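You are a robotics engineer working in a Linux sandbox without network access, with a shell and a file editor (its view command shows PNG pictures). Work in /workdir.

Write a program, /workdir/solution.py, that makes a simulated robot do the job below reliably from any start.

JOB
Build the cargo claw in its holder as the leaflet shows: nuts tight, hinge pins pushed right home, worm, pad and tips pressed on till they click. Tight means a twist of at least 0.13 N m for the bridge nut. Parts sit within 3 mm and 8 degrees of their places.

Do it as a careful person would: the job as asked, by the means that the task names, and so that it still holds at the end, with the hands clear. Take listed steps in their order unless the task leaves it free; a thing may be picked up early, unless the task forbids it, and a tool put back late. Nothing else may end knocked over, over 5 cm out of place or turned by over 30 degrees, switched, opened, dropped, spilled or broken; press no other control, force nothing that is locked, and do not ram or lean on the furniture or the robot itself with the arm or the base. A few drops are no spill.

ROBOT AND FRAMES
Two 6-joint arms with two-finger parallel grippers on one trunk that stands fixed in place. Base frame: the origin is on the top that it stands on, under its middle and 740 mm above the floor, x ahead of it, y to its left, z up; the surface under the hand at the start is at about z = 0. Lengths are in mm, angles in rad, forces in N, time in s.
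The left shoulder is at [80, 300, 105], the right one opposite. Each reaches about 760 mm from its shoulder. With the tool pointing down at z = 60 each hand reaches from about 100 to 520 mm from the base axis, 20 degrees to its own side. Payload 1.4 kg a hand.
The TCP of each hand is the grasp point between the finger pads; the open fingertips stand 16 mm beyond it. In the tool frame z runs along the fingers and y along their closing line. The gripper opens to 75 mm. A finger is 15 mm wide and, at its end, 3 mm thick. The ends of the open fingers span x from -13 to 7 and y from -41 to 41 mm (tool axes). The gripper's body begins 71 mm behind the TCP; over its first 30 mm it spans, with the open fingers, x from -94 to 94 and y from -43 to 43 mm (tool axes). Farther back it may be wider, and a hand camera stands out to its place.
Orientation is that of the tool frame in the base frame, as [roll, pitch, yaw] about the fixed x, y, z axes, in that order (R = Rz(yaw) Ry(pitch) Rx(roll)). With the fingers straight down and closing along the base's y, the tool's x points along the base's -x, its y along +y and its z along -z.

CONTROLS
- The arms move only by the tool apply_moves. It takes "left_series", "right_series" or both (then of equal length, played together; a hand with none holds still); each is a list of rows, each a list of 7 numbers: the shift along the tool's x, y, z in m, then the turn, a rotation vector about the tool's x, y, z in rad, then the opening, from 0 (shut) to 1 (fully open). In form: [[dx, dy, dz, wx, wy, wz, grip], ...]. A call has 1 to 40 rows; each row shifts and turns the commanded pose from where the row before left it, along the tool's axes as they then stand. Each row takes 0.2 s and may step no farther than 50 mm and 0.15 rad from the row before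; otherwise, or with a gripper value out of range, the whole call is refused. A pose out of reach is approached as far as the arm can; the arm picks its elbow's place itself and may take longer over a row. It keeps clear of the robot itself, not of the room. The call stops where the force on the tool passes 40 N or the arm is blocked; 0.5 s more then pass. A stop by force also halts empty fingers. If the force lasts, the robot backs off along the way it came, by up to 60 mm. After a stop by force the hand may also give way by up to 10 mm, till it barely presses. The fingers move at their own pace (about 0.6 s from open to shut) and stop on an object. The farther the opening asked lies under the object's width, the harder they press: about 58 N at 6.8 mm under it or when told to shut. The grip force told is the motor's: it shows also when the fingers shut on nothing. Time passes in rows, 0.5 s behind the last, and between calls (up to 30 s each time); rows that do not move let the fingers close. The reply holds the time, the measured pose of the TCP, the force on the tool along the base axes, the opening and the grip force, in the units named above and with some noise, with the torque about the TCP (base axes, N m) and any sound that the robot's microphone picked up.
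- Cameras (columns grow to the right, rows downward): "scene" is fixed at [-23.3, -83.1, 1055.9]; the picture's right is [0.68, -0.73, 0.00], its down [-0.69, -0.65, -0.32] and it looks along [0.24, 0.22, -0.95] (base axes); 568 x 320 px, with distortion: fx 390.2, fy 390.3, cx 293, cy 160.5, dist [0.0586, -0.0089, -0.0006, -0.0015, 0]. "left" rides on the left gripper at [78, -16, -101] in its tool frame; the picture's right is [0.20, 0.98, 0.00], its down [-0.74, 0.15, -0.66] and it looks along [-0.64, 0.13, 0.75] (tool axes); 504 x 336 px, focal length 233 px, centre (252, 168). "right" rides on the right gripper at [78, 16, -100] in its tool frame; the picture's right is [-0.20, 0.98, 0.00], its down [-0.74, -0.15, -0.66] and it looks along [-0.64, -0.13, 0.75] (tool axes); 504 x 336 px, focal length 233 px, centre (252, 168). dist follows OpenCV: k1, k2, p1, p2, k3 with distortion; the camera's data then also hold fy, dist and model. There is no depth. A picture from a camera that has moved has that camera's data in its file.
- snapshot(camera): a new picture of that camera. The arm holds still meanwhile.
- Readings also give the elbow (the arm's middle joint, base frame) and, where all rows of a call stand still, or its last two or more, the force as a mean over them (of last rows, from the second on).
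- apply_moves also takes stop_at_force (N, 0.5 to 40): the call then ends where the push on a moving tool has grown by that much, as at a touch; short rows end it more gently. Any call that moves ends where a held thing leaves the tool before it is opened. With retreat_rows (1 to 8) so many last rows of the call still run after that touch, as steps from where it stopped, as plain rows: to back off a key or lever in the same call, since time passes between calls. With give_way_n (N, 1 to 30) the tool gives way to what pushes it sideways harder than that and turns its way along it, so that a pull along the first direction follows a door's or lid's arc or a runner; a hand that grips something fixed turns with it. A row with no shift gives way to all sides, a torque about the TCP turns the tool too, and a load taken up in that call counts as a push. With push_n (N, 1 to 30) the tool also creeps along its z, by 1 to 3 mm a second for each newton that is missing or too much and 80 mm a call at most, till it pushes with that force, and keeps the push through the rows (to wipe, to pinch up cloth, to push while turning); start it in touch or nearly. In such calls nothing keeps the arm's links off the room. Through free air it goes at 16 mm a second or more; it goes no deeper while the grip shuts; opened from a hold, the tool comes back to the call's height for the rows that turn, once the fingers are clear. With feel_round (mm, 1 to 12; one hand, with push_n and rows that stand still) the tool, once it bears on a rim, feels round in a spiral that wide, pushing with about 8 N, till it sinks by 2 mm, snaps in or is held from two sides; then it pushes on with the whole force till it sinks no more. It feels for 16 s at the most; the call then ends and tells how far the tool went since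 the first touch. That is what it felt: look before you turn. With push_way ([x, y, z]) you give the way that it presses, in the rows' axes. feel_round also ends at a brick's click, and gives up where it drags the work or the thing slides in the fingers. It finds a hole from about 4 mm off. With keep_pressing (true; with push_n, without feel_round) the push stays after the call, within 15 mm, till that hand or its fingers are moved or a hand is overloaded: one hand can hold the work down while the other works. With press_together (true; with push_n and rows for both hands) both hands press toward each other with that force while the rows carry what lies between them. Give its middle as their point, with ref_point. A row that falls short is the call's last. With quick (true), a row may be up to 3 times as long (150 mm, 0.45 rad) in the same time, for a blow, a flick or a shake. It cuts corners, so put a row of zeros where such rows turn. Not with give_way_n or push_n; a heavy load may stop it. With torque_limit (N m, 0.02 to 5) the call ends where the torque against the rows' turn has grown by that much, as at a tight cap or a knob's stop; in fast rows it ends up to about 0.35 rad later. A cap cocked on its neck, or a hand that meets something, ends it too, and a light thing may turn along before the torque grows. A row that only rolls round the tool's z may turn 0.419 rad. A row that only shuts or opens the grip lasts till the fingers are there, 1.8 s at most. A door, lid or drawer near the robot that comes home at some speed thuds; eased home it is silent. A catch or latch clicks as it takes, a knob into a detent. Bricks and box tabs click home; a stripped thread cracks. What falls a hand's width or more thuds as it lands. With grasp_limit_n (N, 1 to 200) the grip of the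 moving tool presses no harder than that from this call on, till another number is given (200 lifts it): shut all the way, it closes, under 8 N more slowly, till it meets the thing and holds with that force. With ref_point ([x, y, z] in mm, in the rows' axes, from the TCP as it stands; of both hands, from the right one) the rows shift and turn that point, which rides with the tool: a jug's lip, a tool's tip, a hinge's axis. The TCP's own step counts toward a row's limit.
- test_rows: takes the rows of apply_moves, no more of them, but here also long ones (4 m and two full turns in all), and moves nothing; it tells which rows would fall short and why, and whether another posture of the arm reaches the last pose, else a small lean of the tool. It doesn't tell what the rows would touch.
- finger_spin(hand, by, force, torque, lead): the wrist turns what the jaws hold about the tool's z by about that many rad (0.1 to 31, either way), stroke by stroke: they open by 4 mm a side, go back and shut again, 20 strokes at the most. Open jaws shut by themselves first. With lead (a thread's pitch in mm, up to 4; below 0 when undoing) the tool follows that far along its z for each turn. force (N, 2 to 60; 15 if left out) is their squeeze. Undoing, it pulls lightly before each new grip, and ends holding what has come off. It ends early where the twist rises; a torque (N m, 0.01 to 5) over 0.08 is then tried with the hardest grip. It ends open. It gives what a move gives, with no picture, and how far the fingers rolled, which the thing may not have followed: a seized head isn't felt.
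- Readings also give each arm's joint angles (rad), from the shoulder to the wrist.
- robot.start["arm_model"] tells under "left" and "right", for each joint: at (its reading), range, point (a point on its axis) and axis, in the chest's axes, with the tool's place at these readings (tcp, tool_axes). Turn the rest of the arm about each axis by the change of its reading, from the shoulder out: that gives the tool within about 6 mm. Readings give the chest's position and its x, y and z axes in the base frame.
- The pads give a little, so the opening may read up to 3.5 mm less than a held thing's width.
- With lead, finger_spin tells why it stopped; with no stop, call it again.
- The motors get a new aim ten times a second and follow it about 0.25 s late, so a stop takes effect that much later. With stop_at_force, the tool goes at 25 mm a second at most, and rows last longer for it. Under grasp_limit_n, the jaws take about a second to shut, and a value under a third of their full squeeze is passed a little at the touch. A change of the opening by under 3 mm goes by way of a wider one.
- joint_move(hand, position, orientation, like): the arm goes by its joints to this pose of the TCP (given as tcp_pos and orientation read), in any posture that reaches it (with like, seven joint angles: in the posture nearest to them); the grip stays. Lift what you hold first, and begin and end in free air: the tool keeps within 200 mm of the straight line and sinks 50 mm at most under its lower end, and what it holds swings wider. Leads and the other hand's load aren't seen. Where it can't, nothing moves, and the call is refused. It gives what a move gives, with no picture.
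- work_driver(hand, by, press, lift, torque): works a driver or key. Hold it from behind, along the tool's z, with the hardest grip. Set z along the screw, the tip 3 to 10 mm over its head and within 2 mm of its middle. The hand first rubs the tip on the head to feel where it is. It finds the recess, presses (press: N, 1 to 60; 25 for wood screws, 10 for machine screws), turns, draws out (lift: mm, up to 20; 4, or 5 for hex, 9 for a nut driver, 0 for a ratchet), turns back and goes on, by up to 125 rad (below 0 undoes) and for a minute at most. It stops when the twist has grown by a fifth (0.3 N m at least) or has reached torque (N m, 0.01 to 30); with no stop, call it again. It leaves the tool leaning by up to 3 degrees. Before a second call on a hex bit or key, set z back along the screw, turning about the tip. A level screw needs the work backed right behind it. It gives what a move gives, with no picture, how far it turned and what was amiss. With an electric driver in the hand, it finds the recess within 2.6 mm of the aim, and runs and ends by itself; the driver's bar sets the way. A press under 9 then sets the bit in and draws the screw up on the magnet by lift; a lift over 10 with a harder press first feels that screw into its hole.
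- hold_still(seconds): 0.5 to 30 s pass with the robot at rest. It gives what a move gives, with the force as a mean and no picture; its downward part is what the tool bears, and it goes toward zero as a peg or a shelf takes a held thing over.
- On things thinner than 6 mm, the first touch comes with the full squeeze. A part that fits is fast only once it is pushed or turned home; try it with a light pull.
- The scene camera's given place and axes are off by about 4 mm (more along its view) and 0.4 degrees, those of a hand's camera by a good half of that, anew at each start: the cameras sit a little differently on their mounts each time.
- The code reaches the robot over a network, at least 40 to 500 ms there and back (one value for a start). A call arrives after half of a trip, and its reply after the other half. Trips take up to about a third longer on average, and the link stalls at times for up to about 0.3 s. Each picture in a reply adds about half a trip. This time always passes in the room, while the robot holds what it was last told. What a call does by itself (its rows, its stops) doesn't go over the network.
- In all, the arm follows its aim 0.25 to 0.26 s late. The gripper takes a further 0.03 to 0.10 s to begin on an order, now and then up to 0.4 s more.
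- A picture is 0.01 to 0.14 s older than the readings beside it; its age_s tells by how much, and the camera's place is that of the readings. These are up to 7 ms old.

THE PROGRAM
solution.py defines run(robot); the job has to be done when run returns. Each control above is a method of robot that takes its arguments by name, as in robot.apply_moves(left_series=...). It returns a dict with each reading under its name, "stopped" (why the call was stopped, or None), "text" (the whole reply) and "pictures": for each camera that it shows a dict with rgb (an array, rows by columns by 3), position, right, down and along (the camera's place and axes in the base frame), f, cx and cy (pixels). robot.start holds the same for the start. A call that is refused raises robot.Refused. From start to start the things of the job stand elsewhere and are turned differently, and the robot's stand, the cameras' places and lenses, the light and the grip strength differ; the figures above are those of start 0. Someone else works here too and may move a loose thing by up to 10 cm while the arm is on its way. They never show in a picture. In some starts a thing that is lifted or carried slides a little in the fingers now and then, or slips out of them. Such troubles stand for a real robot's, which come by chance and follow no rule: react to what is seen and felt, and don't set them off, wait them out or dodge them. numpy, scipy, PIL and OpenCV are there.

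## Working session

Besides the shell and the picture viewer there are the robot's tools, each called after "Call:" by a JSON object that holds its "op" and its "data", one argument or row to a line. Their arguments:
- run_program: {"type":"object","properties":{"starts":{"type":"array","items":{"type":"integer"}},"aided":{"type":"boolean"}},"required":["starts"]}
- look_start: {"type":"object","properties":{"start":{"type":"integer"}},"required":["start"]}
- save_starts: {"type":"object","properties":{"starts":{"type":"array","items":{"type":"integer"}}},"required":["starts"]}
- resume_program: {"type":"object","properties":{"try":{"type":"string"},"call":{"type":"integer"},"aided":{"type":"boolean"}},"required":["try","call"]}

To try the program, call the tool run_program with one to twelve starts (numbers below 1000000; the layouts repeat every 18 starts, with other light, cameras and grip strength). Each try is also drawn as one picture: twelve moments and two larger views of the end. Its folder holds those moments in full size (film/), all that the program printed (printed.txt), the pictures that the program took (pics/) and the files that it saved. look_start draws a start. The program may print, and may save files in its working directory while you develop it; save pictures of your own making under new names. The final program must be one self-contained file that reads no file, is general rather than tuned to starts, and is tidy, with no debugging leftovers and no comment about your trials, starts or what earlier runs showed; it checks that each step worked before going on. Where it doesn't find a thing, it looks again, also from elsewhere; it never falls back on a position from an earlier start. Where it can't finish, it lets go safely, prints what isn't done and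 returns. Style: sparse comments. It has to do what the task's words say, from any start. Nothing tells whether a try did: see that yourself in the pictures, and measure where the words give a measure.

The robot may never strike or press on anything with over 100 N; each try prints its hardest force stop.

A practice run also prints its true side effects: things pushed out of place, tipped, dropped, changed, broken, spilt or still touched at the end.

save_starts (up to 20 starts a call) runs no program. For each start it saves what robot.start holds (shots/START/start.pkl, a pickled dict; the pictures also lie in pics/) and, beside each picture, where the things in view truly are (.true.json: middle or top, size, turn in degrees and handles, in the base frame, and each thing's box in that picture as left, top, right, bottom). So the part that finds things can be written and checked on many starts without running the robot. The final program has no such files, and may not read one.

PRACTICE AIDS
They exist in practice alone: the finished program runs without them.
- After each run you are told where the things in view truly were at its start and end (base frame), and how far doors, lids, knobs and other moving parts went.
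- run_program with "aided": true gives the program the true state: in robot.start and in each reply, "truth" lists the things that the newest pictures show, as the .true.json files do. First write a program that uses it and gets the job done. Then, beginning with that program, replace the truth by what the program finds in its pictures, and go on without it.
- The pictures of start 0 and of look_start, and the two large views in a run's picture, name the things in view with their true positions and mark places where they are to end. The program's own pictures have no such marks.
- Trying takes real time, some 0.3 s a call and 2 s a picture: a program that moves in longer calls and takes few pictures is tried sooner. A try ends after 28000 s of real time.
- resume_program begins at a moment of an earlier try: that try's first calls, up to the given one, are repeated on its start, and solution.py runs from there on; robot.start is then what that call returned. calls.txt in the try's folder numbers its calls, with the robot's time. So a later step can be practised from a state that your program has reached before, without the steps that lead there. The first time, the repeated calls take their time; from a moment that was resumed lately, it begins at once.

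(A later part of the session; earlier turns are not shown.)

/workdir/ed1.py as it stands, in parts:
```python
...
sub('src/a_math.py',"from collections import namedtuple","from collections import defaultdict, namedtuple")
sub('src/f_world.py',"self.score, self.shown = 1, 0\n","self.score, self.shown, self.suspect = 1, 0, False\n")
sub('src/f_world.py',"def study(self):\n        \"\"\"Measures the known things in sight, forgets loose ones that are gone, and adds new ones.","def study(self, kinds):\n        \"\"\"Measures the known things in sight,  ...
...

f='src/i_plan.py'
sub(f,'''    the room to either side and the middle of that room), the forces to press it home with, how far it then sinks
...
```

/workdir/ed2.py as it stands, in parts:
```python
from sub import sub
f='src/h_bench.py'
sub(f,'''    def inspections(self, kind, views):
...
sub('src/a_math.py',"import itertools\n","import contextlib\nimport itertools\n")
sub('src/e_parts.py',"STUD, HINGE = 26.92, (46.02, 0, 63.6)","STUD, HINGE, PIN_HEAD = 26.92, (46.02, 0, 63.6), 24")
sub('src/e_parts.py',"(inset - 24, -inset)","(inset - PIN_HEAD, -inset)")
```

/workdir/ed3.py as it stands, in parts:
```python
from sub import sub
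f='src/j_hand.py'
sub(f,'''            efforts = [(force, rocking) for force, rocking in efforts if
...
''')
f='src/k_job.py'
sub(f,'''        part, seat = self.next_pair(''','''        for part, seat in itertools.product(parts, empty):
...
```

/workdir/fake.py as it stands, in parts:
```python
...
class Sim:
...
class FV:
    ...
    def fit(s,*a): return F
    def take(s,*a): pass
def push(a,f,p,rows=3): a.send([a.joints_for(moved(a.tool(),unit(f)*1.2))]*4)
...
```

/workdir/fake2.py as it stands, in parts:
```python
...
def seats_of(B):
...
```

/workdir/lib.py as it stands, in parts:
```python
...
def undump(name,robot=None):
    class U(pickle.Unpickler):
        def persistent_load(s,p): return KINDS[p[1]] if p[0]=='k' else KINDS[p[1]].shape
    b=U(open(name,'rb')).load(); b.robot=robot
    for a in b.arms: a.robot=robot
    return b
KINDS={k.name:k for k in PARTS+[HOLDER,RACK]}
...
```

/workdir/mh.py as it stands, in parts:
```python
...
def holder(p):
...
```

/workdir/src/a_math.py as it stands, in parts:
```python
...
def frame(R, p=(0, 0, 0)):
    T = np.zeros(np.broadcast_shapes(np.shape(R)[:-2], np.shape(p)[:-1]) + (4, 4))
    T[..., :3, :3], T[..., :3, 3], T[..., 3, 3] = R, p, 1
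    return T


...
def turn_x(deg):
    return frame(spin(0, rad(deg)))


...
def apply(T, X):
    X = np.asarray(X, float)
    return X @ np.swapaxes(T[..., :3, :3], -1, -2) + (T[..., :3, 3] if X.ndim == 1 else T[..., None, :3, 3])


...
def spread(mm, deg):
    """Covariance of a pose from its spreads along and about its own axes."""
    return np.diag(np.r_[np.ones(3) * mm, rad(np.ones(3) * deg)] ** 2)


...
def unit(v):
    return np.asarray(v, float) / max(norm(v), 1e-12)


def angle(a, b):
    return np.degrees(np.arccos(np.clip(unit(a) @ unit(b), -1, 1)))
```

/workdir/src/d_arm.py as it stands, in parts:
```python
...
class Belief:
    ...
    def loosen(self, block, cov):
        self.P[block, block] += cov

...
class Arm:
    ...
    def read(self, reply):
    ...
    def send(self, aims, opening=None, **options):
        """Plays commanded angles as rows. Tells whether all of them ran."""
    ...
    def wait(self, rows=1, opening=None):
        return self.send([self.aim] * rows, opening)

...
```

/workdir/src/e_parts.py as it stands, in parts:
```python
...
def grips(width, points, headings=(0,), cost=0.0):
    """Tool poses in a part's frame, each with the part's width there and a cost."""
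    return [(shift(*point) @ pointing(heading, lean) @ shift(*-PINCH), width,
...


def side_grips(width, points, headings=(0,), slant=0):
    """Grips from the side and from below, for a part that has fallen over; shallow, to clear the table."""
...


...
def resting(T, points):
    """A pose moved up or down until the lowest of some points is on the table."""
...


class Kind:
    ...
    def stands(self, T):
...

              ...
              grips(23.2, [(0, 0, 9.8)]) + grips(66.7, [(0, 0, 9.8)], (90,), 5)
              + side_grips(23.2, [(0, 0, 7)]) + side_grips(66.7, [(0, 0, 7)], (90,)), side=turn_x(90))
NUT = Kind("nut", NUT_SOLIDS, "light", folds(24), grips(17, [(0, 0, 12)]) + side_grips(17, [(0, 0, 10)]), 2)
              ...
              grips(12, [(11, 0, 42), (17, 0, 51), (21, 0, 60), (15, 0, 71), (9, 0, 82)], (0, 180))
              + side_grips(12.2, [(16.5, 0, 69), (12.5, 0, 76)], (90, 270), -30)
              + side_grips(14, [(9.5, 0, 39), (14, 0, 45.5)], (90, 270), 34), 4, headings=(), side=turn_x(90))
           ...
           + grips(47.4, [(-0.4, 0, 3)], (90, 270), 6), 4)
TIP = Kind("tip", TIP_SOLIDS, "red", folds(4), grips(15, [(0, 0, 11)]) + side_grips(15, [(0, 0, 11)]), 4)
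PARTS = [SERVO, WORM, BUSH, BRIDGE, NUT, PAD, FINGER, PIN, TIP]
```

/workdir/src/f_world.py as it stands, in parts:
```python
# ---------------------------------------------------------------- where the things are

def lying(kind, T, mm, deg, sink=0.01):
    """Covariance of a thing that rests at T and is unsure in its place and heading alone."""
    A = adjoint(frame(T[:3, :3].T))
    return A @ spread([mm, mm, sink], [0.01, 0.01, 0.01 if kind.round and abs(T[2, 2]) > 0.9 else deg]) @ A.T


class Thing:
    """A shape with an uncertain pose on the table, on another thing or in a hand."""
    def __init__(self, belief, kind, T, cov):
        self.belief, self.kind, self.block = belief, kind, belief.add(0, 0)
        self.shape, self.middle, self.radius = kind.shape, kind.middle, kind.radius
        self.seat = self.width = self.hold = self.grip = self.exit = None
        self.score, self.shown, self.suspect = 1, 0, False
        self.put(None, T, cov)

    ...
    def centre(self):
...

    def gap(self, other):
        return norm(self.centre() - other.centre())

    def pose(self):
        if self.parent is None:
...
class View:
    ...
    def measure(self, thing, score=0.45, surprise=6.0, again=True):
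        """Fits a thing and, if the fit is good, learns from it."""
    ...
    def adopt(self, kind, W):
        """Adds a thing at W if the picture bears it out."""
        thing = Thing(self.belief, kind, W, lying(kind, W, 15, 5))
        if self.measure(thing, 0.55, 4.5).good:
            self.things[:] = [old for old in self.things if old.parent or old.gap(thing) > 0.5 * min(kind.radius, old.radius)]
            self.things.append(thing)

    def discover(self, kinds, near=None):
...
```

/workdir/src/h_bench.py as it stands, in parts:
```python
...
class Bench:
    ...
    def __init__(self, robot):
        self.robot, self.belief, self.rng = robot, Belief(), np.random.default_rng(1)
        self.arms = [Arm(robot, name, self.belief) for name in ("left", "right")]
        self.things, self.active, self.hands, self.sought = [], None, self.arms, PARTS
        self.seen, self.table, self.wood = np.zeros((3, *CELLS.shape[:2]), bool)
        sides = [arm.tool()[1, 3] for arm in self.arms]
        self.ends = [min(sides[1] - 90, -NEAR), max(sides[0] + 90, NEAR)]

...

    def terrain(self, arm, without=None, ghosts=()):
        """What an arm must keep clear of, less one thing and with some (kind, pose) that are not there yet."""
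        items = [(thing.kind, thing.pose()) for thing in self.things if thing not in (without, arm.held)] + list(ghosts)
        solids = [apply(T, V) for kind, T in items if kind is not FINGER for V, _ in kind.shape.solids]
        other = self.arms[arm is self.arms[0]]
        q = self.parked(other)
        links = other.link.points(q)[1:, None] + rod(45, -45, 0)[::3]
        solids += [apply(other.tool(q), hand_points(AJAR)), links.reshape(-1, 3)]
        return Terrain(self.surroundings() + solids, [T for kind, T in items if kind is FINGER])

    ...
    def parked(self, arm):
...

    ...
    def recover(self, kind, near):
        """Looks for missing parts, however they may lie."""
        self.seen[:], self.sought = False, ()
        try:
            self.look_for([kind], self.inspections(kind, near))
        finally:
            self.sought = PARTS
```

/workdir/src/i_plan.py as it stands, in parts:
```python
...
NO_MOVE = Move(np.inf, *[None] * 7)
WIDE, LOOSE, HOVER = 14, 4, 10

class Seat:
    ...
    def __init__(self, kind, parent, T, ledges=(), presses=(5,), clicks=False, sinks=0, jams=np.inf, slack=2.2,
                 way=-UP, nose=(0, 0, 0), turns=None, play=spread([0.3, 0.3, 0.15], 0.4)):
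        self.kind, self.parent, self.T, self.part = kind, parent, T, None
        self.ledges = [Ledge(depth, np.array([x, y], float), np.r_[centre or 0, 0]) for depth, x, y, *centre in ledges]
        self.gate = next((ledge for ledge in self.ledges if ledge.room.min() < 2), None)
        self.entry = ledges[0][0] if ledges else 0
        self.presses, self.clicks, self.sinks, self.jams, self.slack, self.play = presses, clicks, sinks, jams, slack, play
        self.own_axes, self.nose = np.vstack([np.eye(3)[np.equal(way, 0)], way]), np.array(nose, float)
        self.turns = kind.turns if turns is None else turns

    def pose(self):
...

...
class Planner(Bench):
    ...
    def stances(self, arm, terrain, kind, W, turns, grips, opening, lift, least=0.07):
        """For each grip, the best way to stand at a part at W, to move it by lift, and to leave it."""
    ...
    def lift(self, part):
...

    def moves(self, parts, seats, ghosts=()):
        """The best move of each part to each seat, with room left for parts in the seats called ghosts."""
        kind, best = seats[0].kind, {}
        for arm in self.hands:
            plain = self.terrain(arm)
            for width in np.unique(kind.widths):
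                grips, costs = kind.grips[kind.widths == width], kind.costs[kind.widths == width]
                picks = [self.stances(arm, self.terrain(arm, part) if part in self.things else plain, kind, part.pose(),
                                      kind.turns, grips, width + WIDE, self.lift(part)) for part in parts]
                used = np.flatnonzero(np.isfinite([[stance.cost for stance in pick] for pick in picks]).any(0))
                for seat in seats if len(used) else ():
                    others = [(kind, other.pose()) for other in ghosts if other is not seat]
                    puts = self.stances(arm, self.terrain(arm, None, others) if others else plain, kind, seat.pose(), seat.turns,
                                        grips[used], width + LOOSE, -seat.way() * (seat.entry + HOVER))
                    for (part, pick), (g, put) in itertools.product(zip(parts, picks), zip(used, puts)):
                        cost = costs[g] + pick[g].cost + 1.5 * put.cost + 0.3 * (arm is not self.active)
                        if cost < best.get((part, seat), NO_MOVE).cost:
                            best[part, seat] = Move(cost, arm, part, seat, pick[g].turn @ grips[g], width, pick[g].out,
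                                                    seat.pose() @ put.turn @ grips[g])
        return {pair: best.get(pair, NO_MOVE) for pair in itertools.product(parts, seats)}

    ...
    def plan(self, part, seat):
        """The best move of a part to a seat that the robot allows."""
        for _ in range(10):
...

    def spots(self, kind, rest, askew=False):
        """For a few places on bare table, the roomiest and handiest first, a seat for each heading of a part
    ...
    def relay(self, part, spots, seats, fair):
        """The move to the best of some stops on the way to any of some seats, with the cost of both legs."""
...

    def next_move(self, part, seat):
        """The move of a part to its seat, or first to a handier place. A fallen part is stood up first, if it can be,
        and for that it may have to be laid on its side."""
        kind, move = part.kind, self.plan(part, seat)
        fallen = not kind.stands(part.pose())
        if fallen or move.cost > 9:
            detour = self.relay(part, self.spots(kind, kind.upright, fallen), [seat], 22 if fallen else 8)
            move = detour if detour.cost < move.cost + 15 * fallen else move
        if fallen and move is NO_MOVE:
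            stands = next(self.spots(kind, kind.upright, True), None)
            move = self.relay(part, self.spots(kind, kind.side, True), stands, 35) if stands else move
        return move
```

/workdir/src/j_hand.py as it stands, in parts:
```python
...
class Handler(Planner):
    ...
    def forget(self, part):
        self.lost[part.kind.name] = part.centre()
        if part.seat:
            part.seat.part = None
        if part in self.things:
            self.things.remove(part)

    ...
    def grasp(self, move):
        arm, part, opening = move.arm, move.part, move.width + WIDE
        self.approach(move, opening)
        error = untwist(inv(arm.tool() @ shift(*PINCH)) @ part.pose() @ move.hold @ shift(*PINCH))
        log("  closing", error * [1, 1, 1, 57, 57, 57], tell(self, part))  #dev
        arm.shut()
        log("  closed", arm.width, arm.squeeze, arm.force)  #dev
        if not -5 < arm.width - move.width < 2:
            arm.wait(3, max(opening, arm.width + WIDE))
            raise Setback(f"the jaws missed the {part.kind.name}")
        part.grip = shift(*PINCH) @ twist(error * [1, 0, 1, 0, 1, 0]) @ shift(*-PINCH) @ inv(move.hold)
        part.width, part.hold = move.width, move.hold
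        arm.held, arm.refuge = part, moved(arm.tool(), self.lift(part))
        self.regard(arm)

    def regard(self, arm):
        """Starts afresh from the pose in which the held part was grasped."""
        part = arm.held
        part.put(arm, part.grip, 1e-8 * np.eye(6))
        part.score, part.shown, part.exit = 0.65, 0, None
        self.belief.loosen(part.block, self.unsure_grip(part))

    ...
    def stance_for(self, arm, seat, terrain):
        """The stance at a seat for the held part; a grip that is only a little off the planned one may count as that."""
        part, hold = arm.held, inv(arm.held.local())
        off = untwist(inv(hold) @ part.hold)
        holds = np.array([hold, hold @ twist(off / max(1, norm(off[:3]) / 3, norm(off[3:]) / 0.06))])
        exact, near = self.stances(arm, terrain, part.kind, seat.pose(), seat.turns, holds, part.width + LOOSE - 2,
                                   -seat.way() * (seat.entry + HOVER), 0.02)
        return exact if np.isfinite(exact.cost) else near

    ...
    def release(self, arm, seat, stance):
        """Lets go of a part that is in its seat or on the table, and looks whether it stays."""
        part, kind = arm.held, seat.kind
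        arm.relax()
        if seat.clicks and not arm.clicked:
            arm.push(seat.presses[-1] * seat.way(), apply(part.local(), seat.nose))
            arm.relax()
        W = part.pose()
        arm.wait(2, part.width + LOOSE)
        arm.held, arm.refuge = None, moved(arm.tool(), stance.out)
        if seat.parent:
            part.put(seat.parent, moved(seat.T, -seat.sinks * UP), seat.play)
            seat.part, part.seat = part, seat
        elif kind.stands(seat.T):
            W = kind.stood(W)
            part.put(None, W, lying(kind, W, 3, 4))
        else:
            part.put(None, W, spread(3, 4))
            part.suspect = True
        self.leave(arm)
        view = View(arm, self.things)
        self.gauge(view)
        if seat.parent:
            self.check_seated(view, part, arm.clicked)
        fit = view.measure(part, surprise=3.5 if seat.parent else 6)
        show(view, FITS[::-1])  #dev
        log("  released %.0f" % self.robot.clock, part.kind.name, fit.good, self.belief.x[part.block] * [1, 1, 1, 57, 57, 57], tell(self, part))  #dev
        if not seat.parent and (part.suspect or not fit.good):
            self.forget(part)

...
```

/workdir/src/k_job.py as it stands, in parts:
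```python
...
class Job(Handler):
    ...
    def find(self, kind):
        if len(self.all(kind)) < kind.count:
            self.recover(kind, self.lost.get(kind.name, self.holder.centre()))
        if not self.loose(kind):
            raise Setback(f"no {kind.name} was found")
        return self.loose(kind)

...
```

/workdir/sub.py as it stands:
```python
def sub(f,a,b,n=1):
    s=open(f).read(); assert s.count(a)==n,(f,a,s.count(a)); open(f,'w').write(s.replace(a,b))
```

```bash
cd /workdir && cat fake2.py | head -30; cat > t20.py <<'E'
import sys; ARG=sys.argv[1:]; sys.argv=sys.argv[:1]
from fake import *
import fake
exec(open('fake2.py').read().split("def recover")[0].split("SEAT={}")[1])
lib.log=lambda *a:print(*a) if 'relay' in str(a[0]) else None
CASES=[(1,'tip',[345.37,-463.09,7.4],[0.83,-0.56,0],[0.03,0.05,1]),(4,'tip',[318.58,51.87,21.97],[-0.61,0.79,0],[0,0,1]),
(3,'bridge',[134.38,26.2,11.76],[0.98,-0.21,0.06],[0.21,0.96,-0.19]),(13,'finger',[439.82,119.15,26.91],[0.92,-0.16,0.36],[0.36,-0.05,-0.93]),
(1,'finger',[418.37,-270.7,10.93],[0.77,-0.63,-0.13],[-0.61,-0.78,0.14]),(4,'finger',[134.96,-11.07,5.23],[0.64,0.77,0.01],[0.77,-0.64,0.01])]
for i in map(int,ARG[0].split(',')):
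    n,k,p,z,x=CASES[i]; kind=KINDS[k]
    B=fake.B=undump(f'runs/019_start{n}/end.pkl',Sim(n)); B.shunned=[]
    for a in B.arms: a.held=None; a.read=lambda r:None; a.send([B.parked(a)],12)
    B.things[:]=[t for t in B.things if not isinstance(t.parent,Arm) and norm(t.centre()-p)>20]
    z=unit(np.array(z,float)); y=unit(np.cross(z,x)); R=np.array([np.cross(y,z),y,z]).T
    part=Thing(B.belief,kind,frame(R,p-R@kind.middle),spread(1,1)); B.things.append(part)
    S=seats_of(B)[k]; t0=time.time(); o=[]
    print('CASE',i,n,k,p,'holder',B.holder.centre().round(),'ends',B.ends,'low',apply(part.pose(),kind.shape.V)[:,2].min())
    for arm in B.hands:
        st=sum([B.stances(arm,B.terrain(arm,part),kind,part.pose(),kind.turns,kind.grips[kind.widths==w],w+WIDE,B.lift(part)) for w in np.unique(kind.widths)],[])
        g=np.vstack([kind.grips[kind.widths==w] for w in np.unique(kind.widths)]); ok=np.isfinite([s.cost for s in st])
        print('  ',arm.name,sorted({(round(angle(T[:3,2],-UP)),round(s.cost)) for T,s in zip(g,st) if np.isfinite(s.cost)}))
    m=B.next_move(part,S[0])
    print('  ->','%.1f'%m.cost, '' if m is NO_MOVE else ('seat' if m.seat.parent else 'up' if kind.stands(m.seat.T) else 'side',round(angle(m.hold[:3,2],-UP)),m.seat.pose()[:3,3].round()),'cpu %.0f'%(time.time()-t0),flush=True)
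E
export OMP_NUM_THREADS=1; (python t20.py 0,1,2 > /tmp/a.txt 2>&1 & python t20.py 3,4,5 > /tmp/b.txt 2>&1; wait); cat /tmp/a.txt /tmp/b.txt | cut -c1-220
```

```text
"offline: can fallen parts be planned?"
from fake import *
import fake
SEAT={}
def seats_of(B):
    out={}
    def fill(seats):
        out[seats[0].kind.name]=seats
        for s in seats: s.part=Thing(Belief(),s.kind,np.eye(4),0); s.part.seat=s; s.part.place=(lambda s=s:(moved(s.pose(),-s.sinks*UP),np.zeros((6,len(B.belief.x))))); s.part.block=B.belief.add(0,0); s.part.pose=(lambda s=s:moved(s.pose(),-s.sinks*UP))
        return [s.part for s in seats]
    B.fill=fill; B.fit_pins=fill; B.tighten=lambda n:0; list(B.build()); del B.fill
    for S in out.values():
        for s in S: s.part=None
    return out
def recover(b,kind,near):
    p=b.last; p.suspect=False; W=resting(b.lastseat.T,kind.shape.V); p.put(None,W,spread(1,1)); b.things.append(p)
Bench.recover=recover
ot=Job.transfer
def tr(b,m): b.last,b.lastseat=m.part,m.seat; ot(b,m)
Job.transfer=tr
rng=np.random.default_rng(int(sys.argv[1]))
lib.log=lambda *a:print('   ',*a[:4],*a[7:8]) if str(a[0]).startswith(KEEP) else None
for kind in [TIP,FINGER,SERVO,WORM,BUSH,BRIDGE,NUT,PAD,PIN]:
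  for name,rest in (('side',kind.side),('flip',resting(turn_x(180),kind.shape.V)),('side2',resting(turn_x(90),kind.shape.V))):
    if name=='flip' and kind in (FINGER,PIN,BUSH,WORM,BRIDGE,SERVO) or name=='side2' and kind is not SERVO: continue
    n=int(rng.integers(18)); B=setup(n); S=seats_of(B)[kind.name]; part=B.all(kind)[0]
    while True:
        p=np.array([rng.uniform(130,380),B.holder.centre()[1]+rng.uniform(-220,220),0])
        if min(norm(apply(t.pose(),t.shape.V)[:,:2]-p[:2],axis=1).min() for t in B.things)>kind.radius+12 and abs(p-B.holder.centre())[:2].max()>80+kind.radius: break
    W=turn_z(rng.uniform(0,360))@rest; part.put(None,moved(W,p-apply(W,kind.middle)*[1,1,0]),spread(1,1))
CASE 0 1 tip [345.37, -463.09, 7.4] holder [ 324. -369.   49.] ends [-985.0, 535.0] low -0.5761061136524219
   right []
  relay []
  relay []
  relay []
  relay []
  relay []
  relay []
  relay []
  relay []
  relay []
  relay []
  relay []
  relay []
  relay []
  relay []
  relay []
  relay []
  -> inf  cpu 6
CASE 1 4 tip [318.58, 51.87, 21.97] holder [324.  83.  49.] ends [-435.0, 675.0] low 14.419999999999998
   right []
   left []
  relay []
  relay []
  relay []
  relay []
  relay []
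  relay []
  relay []
  relay []
  relay []
  relay []
  relay []
  relay []
  relay []
  relay []
  relay []
  relay []
  -> inf  cpu 12
CASE 2 3 bridge [134.38, 26.2, 11.76] holder [274. -17.  49.] ends [-635.0, 975.0] low -0.262788074567915
   right []
   left []
  relay []
  relay []
  relay []
  relay []
  relay []
  relay []
  relay []
  relay []
  relay []
  relay []
  relay []
  relay []
  relay []
  relay []
  relay []
  relay []
  -> inf  cpu 19
CASE 3 13 finger [439.82, 119.15, 26.91] holder [323.  32.  49.] ends [-585.0, 925.0] low -1.6824843911777236
   right []
   left []
  relay []
  relay []
  relay []
  relay []
  relay []
  relay []
  relay []
  relay []
  relay []
  relay []
  relay []
  relay []
  relay []
  relay []
  relay []
  relay []
  -> inf  cpu 25
CASE 4 1 finger [418.37, -270.7, 10.93] holder [ 324. -369.   49.] ends [-985.0, 535.0] low -0.3752744879249015
   right [(86, 3), (86, 4), (94, 2), (94, 3), (94, 4), (102, 3), (102, 4), (103, 1), (103, 2), (111, 1), (111, 2), (120, 1), (120, 2), (128, 2)]
  relay []
  relay []
  relay []
  relay []
  relay []
  relay []
  relay []
  relay []
  relay []
  relay []
  relay []
  relay []
  relay []
  relay []
  relay []
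  relay []
  -> inf  cpu 12
CASE 5 4 finger [134.96, -11.07, 5.23] holder [324.  83.  49.] ends [-435.0, 675.0] low -1.6044056963945614
   right [(77, 2), (78, 2), (86, 1), (103, 1), (111, 1)]
   left [(69, 1), (69, 2), (77, 1), (78, 2), (78, 3), (86, 1), (94, 1)]
  relay []
  relay []
  relay []
  relay []
  relay []
  relay []
  relay []
  relay []
  relay []
  relay []
  relay []
  relay []
  relay []
  relay []
  relay []
  relay []
  -> inf  cpu 26
```

```bash
cd /workdir && W=150 ./lg '019_start4' "^FOUND 254" 22 "nudge|relay|fallen|advance|glimpse|spot"; echo; W=150 ./lg '019_start4' "^FOUND 322" 14 "nudge|relay|fallen|advance|glimpse|spot"; echo; W=150 ./lg '019_start4' "^FOUND 428" 14 "nudge|relay|fallen|advance|glimpse|spot"; echo;  W=150 ./lg '019_start1' "^FOUND 344" 14 "nudge|relay|fallen|advance|glimpse|spot"; echo;  W=150 ./lg '019_start1' "^FOUND 405" 14 "nudge|relay|fallen|advance|glimpse|spot"
```

```text
FOUND 254 finger 0.7 False 132.1 67.6 6.9 -1 0.0 0.0 -0.0 -1 -0.0 true 133 67 6 yaw -91.0 z 0.0 12.0 
MOVE 254 finger left 33.0 132 68 7 -> 209 -219 7 lean 69 15.5 3.9 70.5 -10 5.4 27.0 
 #43 finger:0.6/0.4 
 #44 finger:0.6/1.2 
 closing 0.4 0.2 0.8 0.2 -0.0 -0.0 true 133 67 6 yaw -91.0 z 0.0 12.0 
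 closed 11.6 50.0 0.4 0.5 0.2 
 #45 finger:0.6/3.6 -45.7 49.3 26.1 
 carry 3.0 -1.3 0.5 1.2 0.8 0.0 0.2 10 0.0 -0.1 11.7 26.0 
 #46 finger:0.6/3.3 -45.7 49.5 26.3 
 down -0.8 2.2 3.7 -1.1 1.4 4 
 #47 finger:0.6/0.7 
 released 304 finger True -0.9 -0.7 0.3 -0.1 0.9 0.6 true 186 -169 6 yaw -149.0 z 0.0 12.0 
FOUND 322 finger 0.8 False 185.0 -169.7 7.5 -0.5 0.8 0.0 -0.8 -0.5 0.0 true 186 -169 6 yaw -149.0 z 0.0 12.0 
MOVE 322 finger left 24.8 185 -170 8 -> 126 64 1 lean 52 14.7 3.5 72.0 -0.0 26.6 27.0 
 #52 finger:0.6/0.2 
 #53 finger:0.6/0.6 
 closing 0.3 0.0 0.8 0.5 -0.3 -0.0 true 186 -169 6 yaw -149.0 z 0.0 12.0 
 closed 11.6 50.4 -0.1 0.9 0.2 
 #54 finger:0.7/3.5 -37.4 48.8 43 
 carry 10.7 -0.6 -0.0 2.1 0.9 0.9 -0.9 10 10.0 15.9 23.5 21.6 
 #55 finger:0.7/3.3 holder:0.0/0.0! -37.1 49.0 42.7 
 down -0.9 -5.7 -1.9 -1.1 0.9 3.1 

FOUND 322 finger 0.8 False 185.0 -169.7 7.5 -0.5 0.8 0.0 -0.8 -0.5 0.0 true 186 -169 6 yaw -149.0 z 0.0 12.0 
MOVE 322 finger left 24.8 185 -170 8 -> 126 64 1 lean 52 14.7 3.5 72.0 -0.0 26.6 27.0 
 #52 finger:0.6/0.2 
 #53 finger:0.6/0.6 
 closing 0.3 0.0 0.8 0.5 -0.3 -0.0 true 186 -169 6 yaw -149.0 z 0.0 12.0 
 closed 11.6 50.4 -0.1 0.9 0.2 
 #54 finger:0.7/3.5 -37.4 48.8 43 
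 carry 10.7 -0.6 -0.0 2.1 0.9 0.9 -0.9 10 10.0 15.9 23.5 21.6 
 #55 finger:0.7/3.3 holder:0.0/0.0! -37.1 49.0 42.7 
 down -0.9 -5.7 -1.9 -1.1 0.9 3.1 
 #56 finger:0.3/4.7! holder:0.0/0.0! 
 released 364 finger False 0 0 0 0 0 0 true 138 70 50 yaw -66.0 z -1.0 101.0 
FOUND 381 finger 0.7 False 134.9 -11.0 5.2 0.6 0.7 0.0 0.7 -0.6 0.0 true 138 -10 6 yaw -40.0 z 0.0 12.0 
SETBACK 381 unreachable

FOUND 428 finger 0.7 False 135.1 -10.3 6.4 0.6 0.7 0.0 0.7 -0.6 0.0 true 138 -10 6 yaw -40.0 z 0.0 12.0 
MOVE 428 finger left 25.1 135 -10 6 -> 285 -176 1 lean 52 14.7 -3.5 72.0 4.2 26.3 27.0 
 #65 finger:0.6/0.7 
 #66 finger:0.6/1.7 
 closing -0.1 -0.8 1.0 0.0 -0.0 0.3 true 138 -10 6 yaw -40.0 z 0.0 12.0 
 closed 11.6 50.0 0 1.3 1.9 
 #67 finger:0.7/4.2 -36.9 -48.7 43.6 
 carry 10.5 -1.4 0.6 1.3 0.5 -0.7 1.7 10 20.0 -25.2 12.6 21.9 
 #68 finger:0.7/3.5 -36.9 -48.9 43.8 
 down -2.6 -2.9 -1.9 -1 1.2 1.6 
 #69 finger:0.7/2.0 
 released 471 finger True -3.5 -1.5 0 0 0 3.8 true 283 -169 51 yaw -86.0 z 0.0 101.0 
RECOVERED 471 finger 283.0 -169.0 51.0 -86.0 0.0 101.0 395.0 371.0 61.0 6.0 10.0 111.0 400.0 313.0 61.0 6.0 10.0 111.0 406.0 255.0 61.0 6.0 10.0 111.0
CHECKPOINT 277 471.0 cpu 120

FOUND 344 finger 0.7 False 258.7 -284.0 6.2 1 -0.0 0 0.0 1 -0.0 true 261 -281 6 yaw 89.0 z 0.0 12.0 
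MOVE 344 finger right 36.9 259 -284 6 -> 74 7 7 lean 103 16.9 3.3 68.2 -7.0 5.2 30.7 
 #66 finger:0.7/0.3 
 #67 finger:0.6/0.9 
 closing -0.0 -0.5 -0.3 -0.1 -0.7 0.3 true 261 -281 6 yaw 89.0 z 0.0 12.0 
 closed 11.6 54.0 -1.1 -0.2 0.9 
 #68 finger:0.6/4.9 46.8 -50.0 -9.8 
 carry 3.9 1.2 0.3 1.6 1.3 0.2 1.8 10 0.0 -7.5 3.9 30.8 
 #69 finger:0.6/2.8 holder:0.6/0.5! 46.7 -50.1 -9.6 
 down 0.8 1.7 5.4 0.8 -1.3 4.8 
 #70 finger:0.7/0.7 holder:0.0/0.0! 
 released 388 finger True -0.7 0.1 -0.5 0.1 1.5 -0.3 true 133 7 6 yaw 91.0 z 0.0 12.0 
FOUND 405 finger 0.7 False 128.8 6.1 6.8 1 0.0 -0.0 -0.0 1 0.0 true 133 7 6 yaw 91.0 z 0.0 12.0 
MOVE 405 finger right 25.7 129 6 7 -> 286 6 1 lean 52 14.7 3.5 72.0 23.6 -13.5 26.4 

FOUND 405 finger 0.7 False 128.8 6.1 6.8 1 0.0 -0.0 -0.0 1 0.0 true 133 7 6 yaw 91.0 z 0.0 12.0 
MOVE 405 finger right 25.7 129 6 7 -> 286 6 1 lean 52 14.7 3.5 72.0 23.6 -13.5 26.4 
 #75 finger:0.7/1.0 
 #76 finger:0.7/1.0 
 closing -1.0 -0.4 0.3 0.3 0.1 0.1 true 133 7 6 yaw 91.0 z 0.0 12.0 
 closed 11.6 53.9 -0.4 -0.9 -0.2 
 #77 finger:0.6/4.3 -37.1 49.0 42.1 
 carry 10.3 1.3 0.4 1.6 0.9 0.8 -1.1 10 20.0 -29.4 1.8 22.9 
 #78 finger:0.7/3.9 -37.2 49.1 42.2 
 down -0.4 5.2 -1.8 -0.6 1.1 0.2 
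 #79 finger:0.1/2.5! 
 released 450 finger False 0 0 0 0 0 0 true 267 14 51 yaw 59.0 z 0.0 102.0 
 crept 0.1 0.8 -1.2 -2.3 0.6 -1.1 
SETBACK 654 not found
```

```bash
cd /workdir && python - <<'E'
from sub import sub
# wider release on the table, wide refit, ghosts
sub('src/i_plan.py','''        self.turns = kind.turns if turns is None else turns
''','''        self.turns, self.gap = kind.turns if turns is None else turns, LOOSE if parent else 10
''')
sub('src/i_plan.py','grips[used], width + LOOSE, -seat','grips[used], width + seat.gap, -seat')
sub('src/i_plan.py','kind.turns, grips, width + WIDE, self.lift(part))','kind.turns, grips, width + part.gap, self.lift(part))')
sub('src/i_plan.py','WIDE, LOOSE, HOVER = 14, 4, 10','LOOSE, HOVER = 4, 10')
sub('src/f_world.py','''# ---------------------------------------------------------------- where the things are
''','''# ---------------------------------------------------------------- where the things are

WIDE, NARROW = 14, 7

''')
sub('src/f_world.py','self.score, self.shown, self.suspect = 1, 0, False','self.score, self.shown, self.suspect, self.gap = 1, 0, False, WIDE')
sub('src/f_world.py','''    def gap(self, other):
        return norm(self.centre() - other.centre())

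''','')
sub('src/f_world.py','''            self.things[:] = [old for old in self.things if old.parent or old.gap(thing) > 0.5 * min(kind.radius, old.radius)]
''','''            self.things[:] = [old for old in self.things
                              if old.parent or norm(old.centre() - thing.centre()) > 0.5 * min(kind.radius, old.radius)]
''')
sub('src/j_hand.py','move.arm, move.part, move.width + WIDE','move.arm, move.part, move.width + move.part.gap')
sub('src/j_hand.py','arm.wait(3, max(opening, arm.width + WIDE))','arm.wait(3, max(opening, arm.width + part.gap))')
sub('src/j_hand.py','holds, part.width + LOOSE - 2,','holds, part.width + seat.gap - 2,')
sub('src/j_hand.py','arm.wait(2, part.width + LOOSE)','arm.wait(2, part.width + seat.gap)')
sub('src/j_hand.py','''        self.lost[part.kind.name] = part.centre()
''','''        self.lost[part.kind.name] = part.centre()
        self.ghosts += [(part.kind, part.pose())] * (part.parent is None)
''')
sub('src/j_hand.py','''        fit = view.measure(part, surprise=3.5 if seat.parent else 6)
''','''        fit = view.measure(part, surprise=3.5 if seat.parent else 6)
        if not seat.parent and not fit.good:
            self.belief.loosen(part.block, lying(kind, W, 10, 15))
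            fit = view.measure(part, 0.58)
''')
sub('src/j_hand.py',"part.score, part.shown, part.exit = 0.65, 0, None","part.score, part.shown, part.exit, part.gap = 0.65, 0, None, WIDE")
sub('src/h_bench.py','self.things, self.active, self.hands, self.sought = [], None, self.arms, PARTS','self.things, self.ghosts, self.active, self.hands, self.sought = [], [], None, self.arms, PARTS')
sub('src/h_bench.py','''    def terrain(self, arm, without=None, ghosts=()):
        """What an arm must keep clear of, less one thing and with some (kind, pose) that are not there yet."""
        items = [(thing.kind, thing.pose()) for thing in self.things if thing not in (without, arm.held)] + list(ghosts)
''','''    def terrain(self, arm, without=None, coming=()):
        """What an arm must keep clear of, less one thing and with some (kind, pose) that are not there yet.
        Ghosts mark where parts that are being looked for were last seen."""
        items = [(thing.kind, thing.pose()) for thing in self.things if thing not in (without, arm.held)]
        items += [*coming, *self.ghosts]
''')
sub('src/h_bench.py','''            self.sought = PARTS''','''            self.sought, self.ghosts = PARTS, []''')
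sub('src/i_plan.py','def moves(self, parts, seats, ghosts=()):\n        """The best move of each part to each seat, with room left for parts in the seats called ghosts."""','def moves(self, parts, seats, reserved=()):\n        """The best move of each part to each seat, with room left for parts in the reserved seats."""')
sub('src/i_plan.py','for other in ghosts if other','for other in reserved if other')
sub('src/i_plan.py','''        if fallen and move is NO_MOVE:
            stands = next(self.spots(kind, kind.upright, True), None)
            move = self.relay(part, self.spots(kind, kind.side, True), stands, 35) if stands else move
        return move''','''        for rest in (resting(part.pose(), kind.shape.V), kind.side) * fallen:
            if move is NO_MOVE:
                stands = next(self.spots(kind, kind.upright, True), [])
                move = self.relay(part, self.spots(kind, rest, True), stands + [seat], 35)
        return move''')
sub('src/i_plan.py','''        and for that it may have to be laid on its side."""
        kind, move = part.kind, self.plan(part, seat)
''','''        and for that it may have to be laid down anew."""
        kind = part.kind
        part.gap = next((gap for gap in (WIDE, NARROW) if self.graspable(part, gap)), 0)
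        if not part.gap:
            return NO_MOVE
        move = self.plan(part, seat)
''')
sub('src/i_plan.py','''    def next_move(self''','''    def graspable(self, part, gap):
        kind = part.kind
        return any(np.isfinite(stance.cost) for arm in self.hands for width in np.unique(kind.widths)
                   for stance in self.stances(arm, self.terrain(arm, part), kind, part.pose(), kind.turns,
                                              kind.grips[kind.widths == width], width + gap, self.lift(part)))

    def next_move(self''')
sub('src/k_job.py','''            self.recover(kind, self.lost.get(kind.name, self.holder.centre()))
''','''            self.recover(kind, self.lost.get(kind.name, self.holder.centre()))
        self.ghosts = []
''')
sub('src/h_bench.py','''            self.sought, self.ghosts = PARTS, []''','''            self.sought = PARTS''')
sub('src/e_parts.py','''+ side_grips(66.7, [(0, 0, 7)], (90,)), side=turn_x(90))''','''+ side_grips(65.8, [(0, y, 7) for y in (0, -4, 4)], (90, 79, 101)), side=turn_x(90))''')
sub('src/e_parts.py','''              + side_grips(12.2, [(16.5, 0, 69)''','''              + side_grips(12, [(11, 0, 42), (15, 0, 71), (-15, 0, 17)], (0, 180))
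              + side_grips(12.2, [(16.5, 0, 69)''')
sub('src/e_parts.py','''grips(15, [(0, 0, 11)]) + side_grips(15, [(0, 0, 11)]), 4)''','''grips(15, [(0, 0, 11)]) + side_grips(15, [(0, 0, 11)]) + side_grips(20, [(0, 0, 10)], (90,), 90), 4)''')
E
sed -i 's/B.shunned=\[\]/B.shunned=[]; B.ghosts=[]\n    for t in B.things: t.gap=WIDE/' t20.py
grep -n "WIDE\b" src/*.py | cut -c1-140
export OMP_NUM_THREADS=1; (python t20.py 0,1,2 > /tmp/a.txt 2>&1 & python t20.py 3,4,5 > /tmp/b.txt 2>&1; wait); cat /tmp/a.txt /tmp/b.txt | grep -v "relay \[\]" | cut -c1-220
```

```text
src/f_world.py:3:WIDE, NARROW = 14, 7
src/f_world.py:19:        self.score, self.shown, self.suspect, self.gap = 1, 0, False, WIDE
src/i_plan.py:176:        part.gap = next((gap for gap in (WIDE, NARROW) if self.graspable(part, gap)), 0)
src/j_hand.py:149:        part.score, part.shown, part.exit, part.gap = 0.65, 0, None, WIDE
CASE 0 1 tip [345.37, -463.09, 7.4] holder [ 324. -369.   49.] ends [-985.0, 535.0] low -0.5761061136524219
   right []
  -> inf  cpu 1
CASE 1 4 tip [318.58, 51.87, 21.97] holder [324.  83.  49.] ends [-435.0, 675.0] low 14.419999999999998
   right []
   left []
  -> inf  cpu 2
CASE 2 3 bridge [134.38, 26.2, 11.76] holder [274. -17.  49.] ends [-635.0, 975.0] low -0.262788074567915
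   right [(65, 2), (65, 5), (75, 2), (75, 3), (85, 2), (95, 3)]
   left [(75, 3), (85, 2), (95, 2)]
  relay [24.5 26.3 26.6  inf  inf 23.8 24.  25.6 24.1 23.6 23.5 23.6]
  -> 23.5 ('side', 85, array([ 282., -166.,   12.])) cpu 19
CASE 3 13 finger [439.82, 119.15, 26.91] holder [323.  32.  49.] ends [-585.0, 925.0] low -1.6824843911777236
   right [(95, 3), (105, 2), (115, 2), (115, 3), (125, 6)]
   left [(75, 1), (75, 2), (85, 1), (95, 1), (105, 1), (115, 1), (115, 2), (125, 5)]
  relay [21.4 20.1 24.1 20.  18.3 17.5 15.8 15.5 16.5]
  -> 15.5 ('side', 85, array([289., -91.,  10.])) cpu 18
CASE 4 1 finger [418.37, -270.7, 10.93] holder [ 324. -369.   49.] ends [-985.0, 535.0] low -0.3752744879249015
   right [(86, 3), (86, 4), (94, 2), (94, 3), (94, 4), (102, 3), (102, 4), (103, 1), (103, 2), (111, 1), (111, 2), (120, 1), (120, 2), (128, 2)]
  relay [ inf  inf  inf  inf 44.7 55.6  inf 40.  44.2  inf  inf]
  relay [38.9 39.1  inf  inf  inf  inf  inf  inf  inf 41.6 39.5]
  relay [38.  41.4  inf  inf  inf  inf  inf  inf 44.3 49.1 40.9 38.5]
  -> 38.0 ('side', 111, array([185.,  56.,  19.])) cpu 11
CASE 5 4 finger [134.96, -11.07, 5.23] holder [324.  83.  49.] ends [-435.0, 675.0] low -1.6044056963945614
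   right [(77, 2), (78, 2), (86, 1), (103, 1), (111, 1)]
   left [(69, 1), (69, 2), (77, 1), (78, 2), (78, 3), (86, 1), (94, 1)]
  relay [ inf 38.   inf 36.8  inf 46.9  inf 38.4 53.3  inf  inf]
  relay [39.8  inf  inf  inf  inf  inf 34.8 34.7 41.  39.4 43.5 35.4]
  -> 34.7 ('side', 86, array([152., 195.,   7.])) cpu 20
```

```bash
cd /workdir && python - <<'E'
from sub import sub
sub('src/e_parts.py','''grips(15, [(0, 0, 11)]) + side_grips(15, [(0, 0, 11)]) + side_grips(20, [(0, 0, 10)], (90,), 90), 4)''','''grips(15, [(0, 0, 11)]) + side_grips(20, [(0, 0, 10)], (90,), 90)
           + side_grips(15, [(x, 0, z) for x in (0, 4) for z in (11, 16, 5)]), 4)''')
E
export OMP_NUM_THREADS=1; (timeout 500 python fake.py 0 > /tmp/a.txt 2>&1 & (python t20.py 0,1; timeout 400 python fake.py 1) > /tmp/b.txt 2>&1; wait); cat /tmp/a.txt /tmp/b.txt | grep -v "relay \[\]" | sed -E 's/(lean [0-9]+).*/\1/' | cut -c1-150
```

```text
===== 0
MOVE 4 servo left 6.7 [155.  46.  22.] -> [324. 127.  27.] lean 20
              ~~~~~~~~~~~~~^^^^^^^
  File "/workdir/src/k_job.py", line 95, in fill_one
    self.transfer(move)
    ~~~~~~~~~~~~~^^^^^^
  File "/workdir/src/k_job.py", line 39, in transfer
    self.pick(move)
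    ~~~~~~~~~^^^^^^
  File "/workdir/src/j_hand.py", line 153, in pick
    self.grasp(move)
    ~~~~~~~~~~^^^^^^
  File "/workdir/src/j_hand.py", line 132, in grasp
    self.approach(move, opening)
    ~~~~~~~~~~~~~^^^^^^^^^^^^^^^
  File "/workdir/fake.py", line 44, in approach
    def approach(b,m,o): b.mv=m; CUR.update(seat=None,nut=0); oa(b,m,o)
                                                              ~~^^^^^^^
  File "/workdir/src/j_hand.py", line 119, in approach
    self.gauge(view)
    ~~~~~~~~~~^^^^^^
  File "/workdir/src/j_hand.py", line 64, in gauge
    view.take_bearings(self.holder)
    ^^^^^^^^^^^^^^^^^^
AttributeError: 'FV' object has no attribute 'take_bearings'

clock 11.4 cpu 3.833742380142212 rss 183.852
CASE 0 1 tip [345.37, -463.09, 7.4] holder [ 324. -369.   49.] ends [-985.0, 535.0] low -0.5761061136524219
   right []
  relay [36.7  inf  inf 29.8 35.3 27.3 28.4 30.4 35.7]
  -> 27.3 ('side', 95, array([ 174., -431.,    9.])) cpu 14
CASE 1 4 tip [318.58, 51.87, 21.97] holder [324.  83.  49.] ends [-435.0, 675.0] low 14.419999999999998
   right []
   left []
  -> inf  cpu 4
===== 1
MOVE 5 servo right 7.1 [ 104. -522.   22.] -> [ 326. -369.   27.] lean 25
              ~~~~~~~~~~~~~^^^^^^^
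  File "/workdir/src/k_job.py", line 95, in fill_one
    self.transfer(move)
    ~~~~~~~~~~~~~^^^^^^
  File "/workdir/src/k_job.py", line 39, in transfer
    self.pick(move)
    ~~~~~~~~~^^^^^^
  File "/workdir/src/j_hand.py", line 153, in pick
    self.grasp(move)
    ~~~~~~~~~~^^^^^^
  File "/workdir/src/j_hand.py", line 132, in grasp
    self.approach(move, opening)
    ~~~~~~~~~~~~~^^^^^^^^^^^^^^^
  File "/workdir/fake.py", line 44, in approach
    def approach(b,m,o): b.mv=m; CUR.update(seat=None,nut=0); oa(b,m,o)
                                                              ~~^^^^^^^
  File "/workdir/src/j_hand.py", line 119, in approach
    self.gauge(view)
    ~~~~~~~~~~^^^^^^
  File "/workdir/src/j_hand.py", line 64, in gauge
    view.take_bearings(self.holder)
    ^^^^^^^^^^^^^^^^^^
AttributeError: 'FV' object has no attribute 'take_bearings'

clock 12.2 cpu 4.212714910507202 rss 181.344
```

```bash
cd /workdir && sed -i 's/    def take(s,\*a): pass/    def take(s,*a): pass\n    take_bearings=take/' fake.py && export OMP_NUM_THREADS=1; (timeout 500 python fake.py 0 > /tmp/a.txt 2>&1 & timeout 500 python fake.py 15 > /tmp/b.txt 2>&1; wait); cat /tmp/a.txt /tmp/b.txt | sed -E 's/(lean [0-9]+).*/\1/' | cut -c1-110
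```

```text
===== 0
MOVE 4 servo left 6.7 [155.  46.  22.] -> [324. 127.  27.] lean 20
MOVE 33 worm left 2.5 [ 203. -109.   16.] -> [324. 127.  52.] lean 20
MOVE 67 bush left 3.9 [267.  27.   5.] -> [324. 127.  74.] lean 5
MOVE 106 bridge left 3.9 [ 121. -179.    9.] -> [324. 127.  77.] lean 25
MOVE 149 nut left 2.5 [ 321. -157.    7.] -> [351. 127.  93.] lean 25
MOVE 178 nut left 2.5 [263. -80.   7.] -> [297. 127.  93.] lean 20
TIGHTEN 208 left lean 5
TIGHTEN 384 left lean 5
MOVE 565 pad right 4.4 [ 244. -322.    8.] -> [324. 127.  89.] lean 25
MOVE 601 finger left 6.9 [389. 432.  60.] -> [126.   5.   1.] lean 5
MOVE 630 finger left 3.1 [125.   5.  51.] -> [292. 160.  52.] lean 10
MOVE 672 finger left 4.9 [375. 376.  60.] -> [125.   4.   1.] lean 15
MOVE 705 finger right 2.7 [125.   5.  51.] -> [292.  95.  52.] lean 25
MOVE 741 finger left 3.3 [348. 263.  60.] -> [357. 159.  52.] lean 20
MOVE 782 finger left 2.4 [361. 319.  60.] -> [357.  94.  52.] lean 20
MOVE 817 pin left 8.5 [227. 319.   6.] -> [185. -75.   6.] lean 30
MOVE 848 pin left 3.7 [185. -75.   6.] -> [366. 150.  64.] lean 0
MOVE 900 pin left 16.9 [150. 360.   6.] -> [ 265. -135.    6.] lean 40
MOVE 937 pin left 2.7 [ 263. -136.    6.] -> [301. 169.  64.] lean 10
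MOVE 989 pin left 20.2 [137. 206.   6.] -> [ 265. -135.    6.] lean 40
MOVE 1023 pin left 3.6 [ 262. -136.    6.] -> [283. 104.  64.] lean 30
MOVE 1076 pin left 8.7 [218. 473.   6.] -> [348.  85.  64.] lean 40
POKE 1139 left 4.4 [ 0.06  0.3  -0.95] [-0.69 -0.68 -0.26]
POKE 1158 left 2.3 [-0.07 -0.41 -0.91] [-0.29 -0.86  0.42]
POKE 1178 left 1.5 [ 0.51 -0.2  -0.84] [-0.79  0.27 -0.55]
POKE 1203 right 2.0 [ 0.32  0.59 -0.74] [-0.23 -0.71 -0.67]
MOVE 1240 tip left 3.3 [321. -61.  10.] -> [288. 163. 141.] lean 15
MOVE 1280 tip right 3.2 [ 324. -223.   10.] -> [288.  91. 141.] lean 30
MOVE 1317 tip left 3.0 [282. -29.  10.] -> [360. 163. 141.] lean 25
MOVE 1345 tip left 2.9 [ 406. -163.   10.] -> [360.  91. 141.] lean 30
clock 1377.0999999999992 cpu 416.3516414165497 rss 216.324
===== 15
MOVE 4 servo right 6.9 [ 407. -208.   22.] -> [326. -69.  27.] lean 25
MOVE 33 worm right 2.7 [ 176. -151.   16.] -> [326. -69.  52.] lean 15
MOVE 67 bush right 3.6 [ 220. -449.    5.] -> [326. -69.  74.] lean 10
MOVE 105 bridge right 3.5 [ 466. -210.    9.] -> [326. -69.  77.] lean 25
MOVE 147 nut right 2.6 [ 255. -335.    7.] -> [299. -69.  93.] lean 15
MOVE 178 nut right 2.6 [ 294. -242.    7.] -> [353. -69.  93.] lean 15
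TIGHTEN 206 right lean 5
TIGHTEN 382 right lean 5
MOVE 557 pad right 3.6 [ 465. -412.    8.] -> [326. -69.  89.] lean 20
MOVE 591 finger right 8.6 [429. 184.  60.] -> [125.   6.   1.] lean 45
MOVE 625 finger left 2.7 [125.   5.  51.] -> [293. -36.  52.] lean 20
MOVE 657 finger left 4.9 [407. 237.  60.] -> [125.   4.   1.] lean 20
MOVE 691 finger right 2.6 [125.   5.  51.] -> [ 293. -102.   52.] lean 20
MOVE 725 finger right 4.8 [451. 130.  60.] -> [358. -36.  52.] lean 40
MOVE 765 finger left 3.3 [386. 291.  60.] -> [ 358. -102.   52.] lean 30
MOVE 799 pin left 20.8 [168. 250.   6.] -> [225.  65.   6.] lean 40
MOVE 839 pin right 5.4 [225.  65.   6.] -> [367. -46.  64.] lean 5
MOVE 884 pin right 14.4 [146. 192.   6.] -> [225.  65.   6.] lean 20
SETBACK 894 the pin has to be reached another way
MOVE 903 pin left 16.1 [146. 192.   6.] -> [225.  65.   6.] lean 40
MOVE 937 pin right 3.5 [225.  65.   6.] -> [284. -92.  64.] lean 5
MOVE 982 pin right 3.8 [284. 174.   6.] -> [ 349. -111.   64.] lean 30
MOVE 1035 pin right 2.7 [257. 130.   6.] -> [302. -27.  64.] lean 10
POKE 1100 right 3.1 [-0.31  0.59 -0.74] [ 0.23 -0.71 -0.67]
POKE 1129 left 2.7 [-0.31 -0.59 -0.74] [ 0.23  0.71 -0.67]
POKE 1149 left 1.5 [ 0.59 -0.31 -0.74] [-0.71  0.23 -0.67]
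POKE 1177 right 2.3 [ 0.31  0.59 -0.74] [-0.23 -0.71 -0.67]
SETBACK 1208 the tip cannot be reached
    self.look_for([kind], self.inspections(kind, near))
    ~~~~~~~~~~~~~^^^^^^^^^^^^^^^^^^^^^^^^^^^^^^^^^^^^^^
  File "/workdir/src/h_bench.py", line 182, in look_for
    return any(all(len(self.all(kind)) >= kind.count for kind in kinds) for _ in itertools.chain([None], views
  File "/workdir/src/h_bench.py", line 182, in <genexpr>
    return any(all(len(self.all(kind)) >= kind.count for kind in kinds) for _ in itertools.chain([None], views
                                                                                 ~~~~~~~~~~~~~~~^^^^^^^^^^^^^^
  File "/workdir/src/h_bench.py", line 218, in inspections
    glimpse = Glimpse(view, kind, self.things)
  File "/workdir/src/f_zfallen.py", line 7, in __init__
    self.pic, self.kind, self.camera = view.pic, kind, view.arm.camera()[0]
                                       ^^^^^^^^
AttributeError: 'FV' object has no attribute 'pic'

clock 1210.4000000000005 cpu 426.04634857177734 rss 238.436
```

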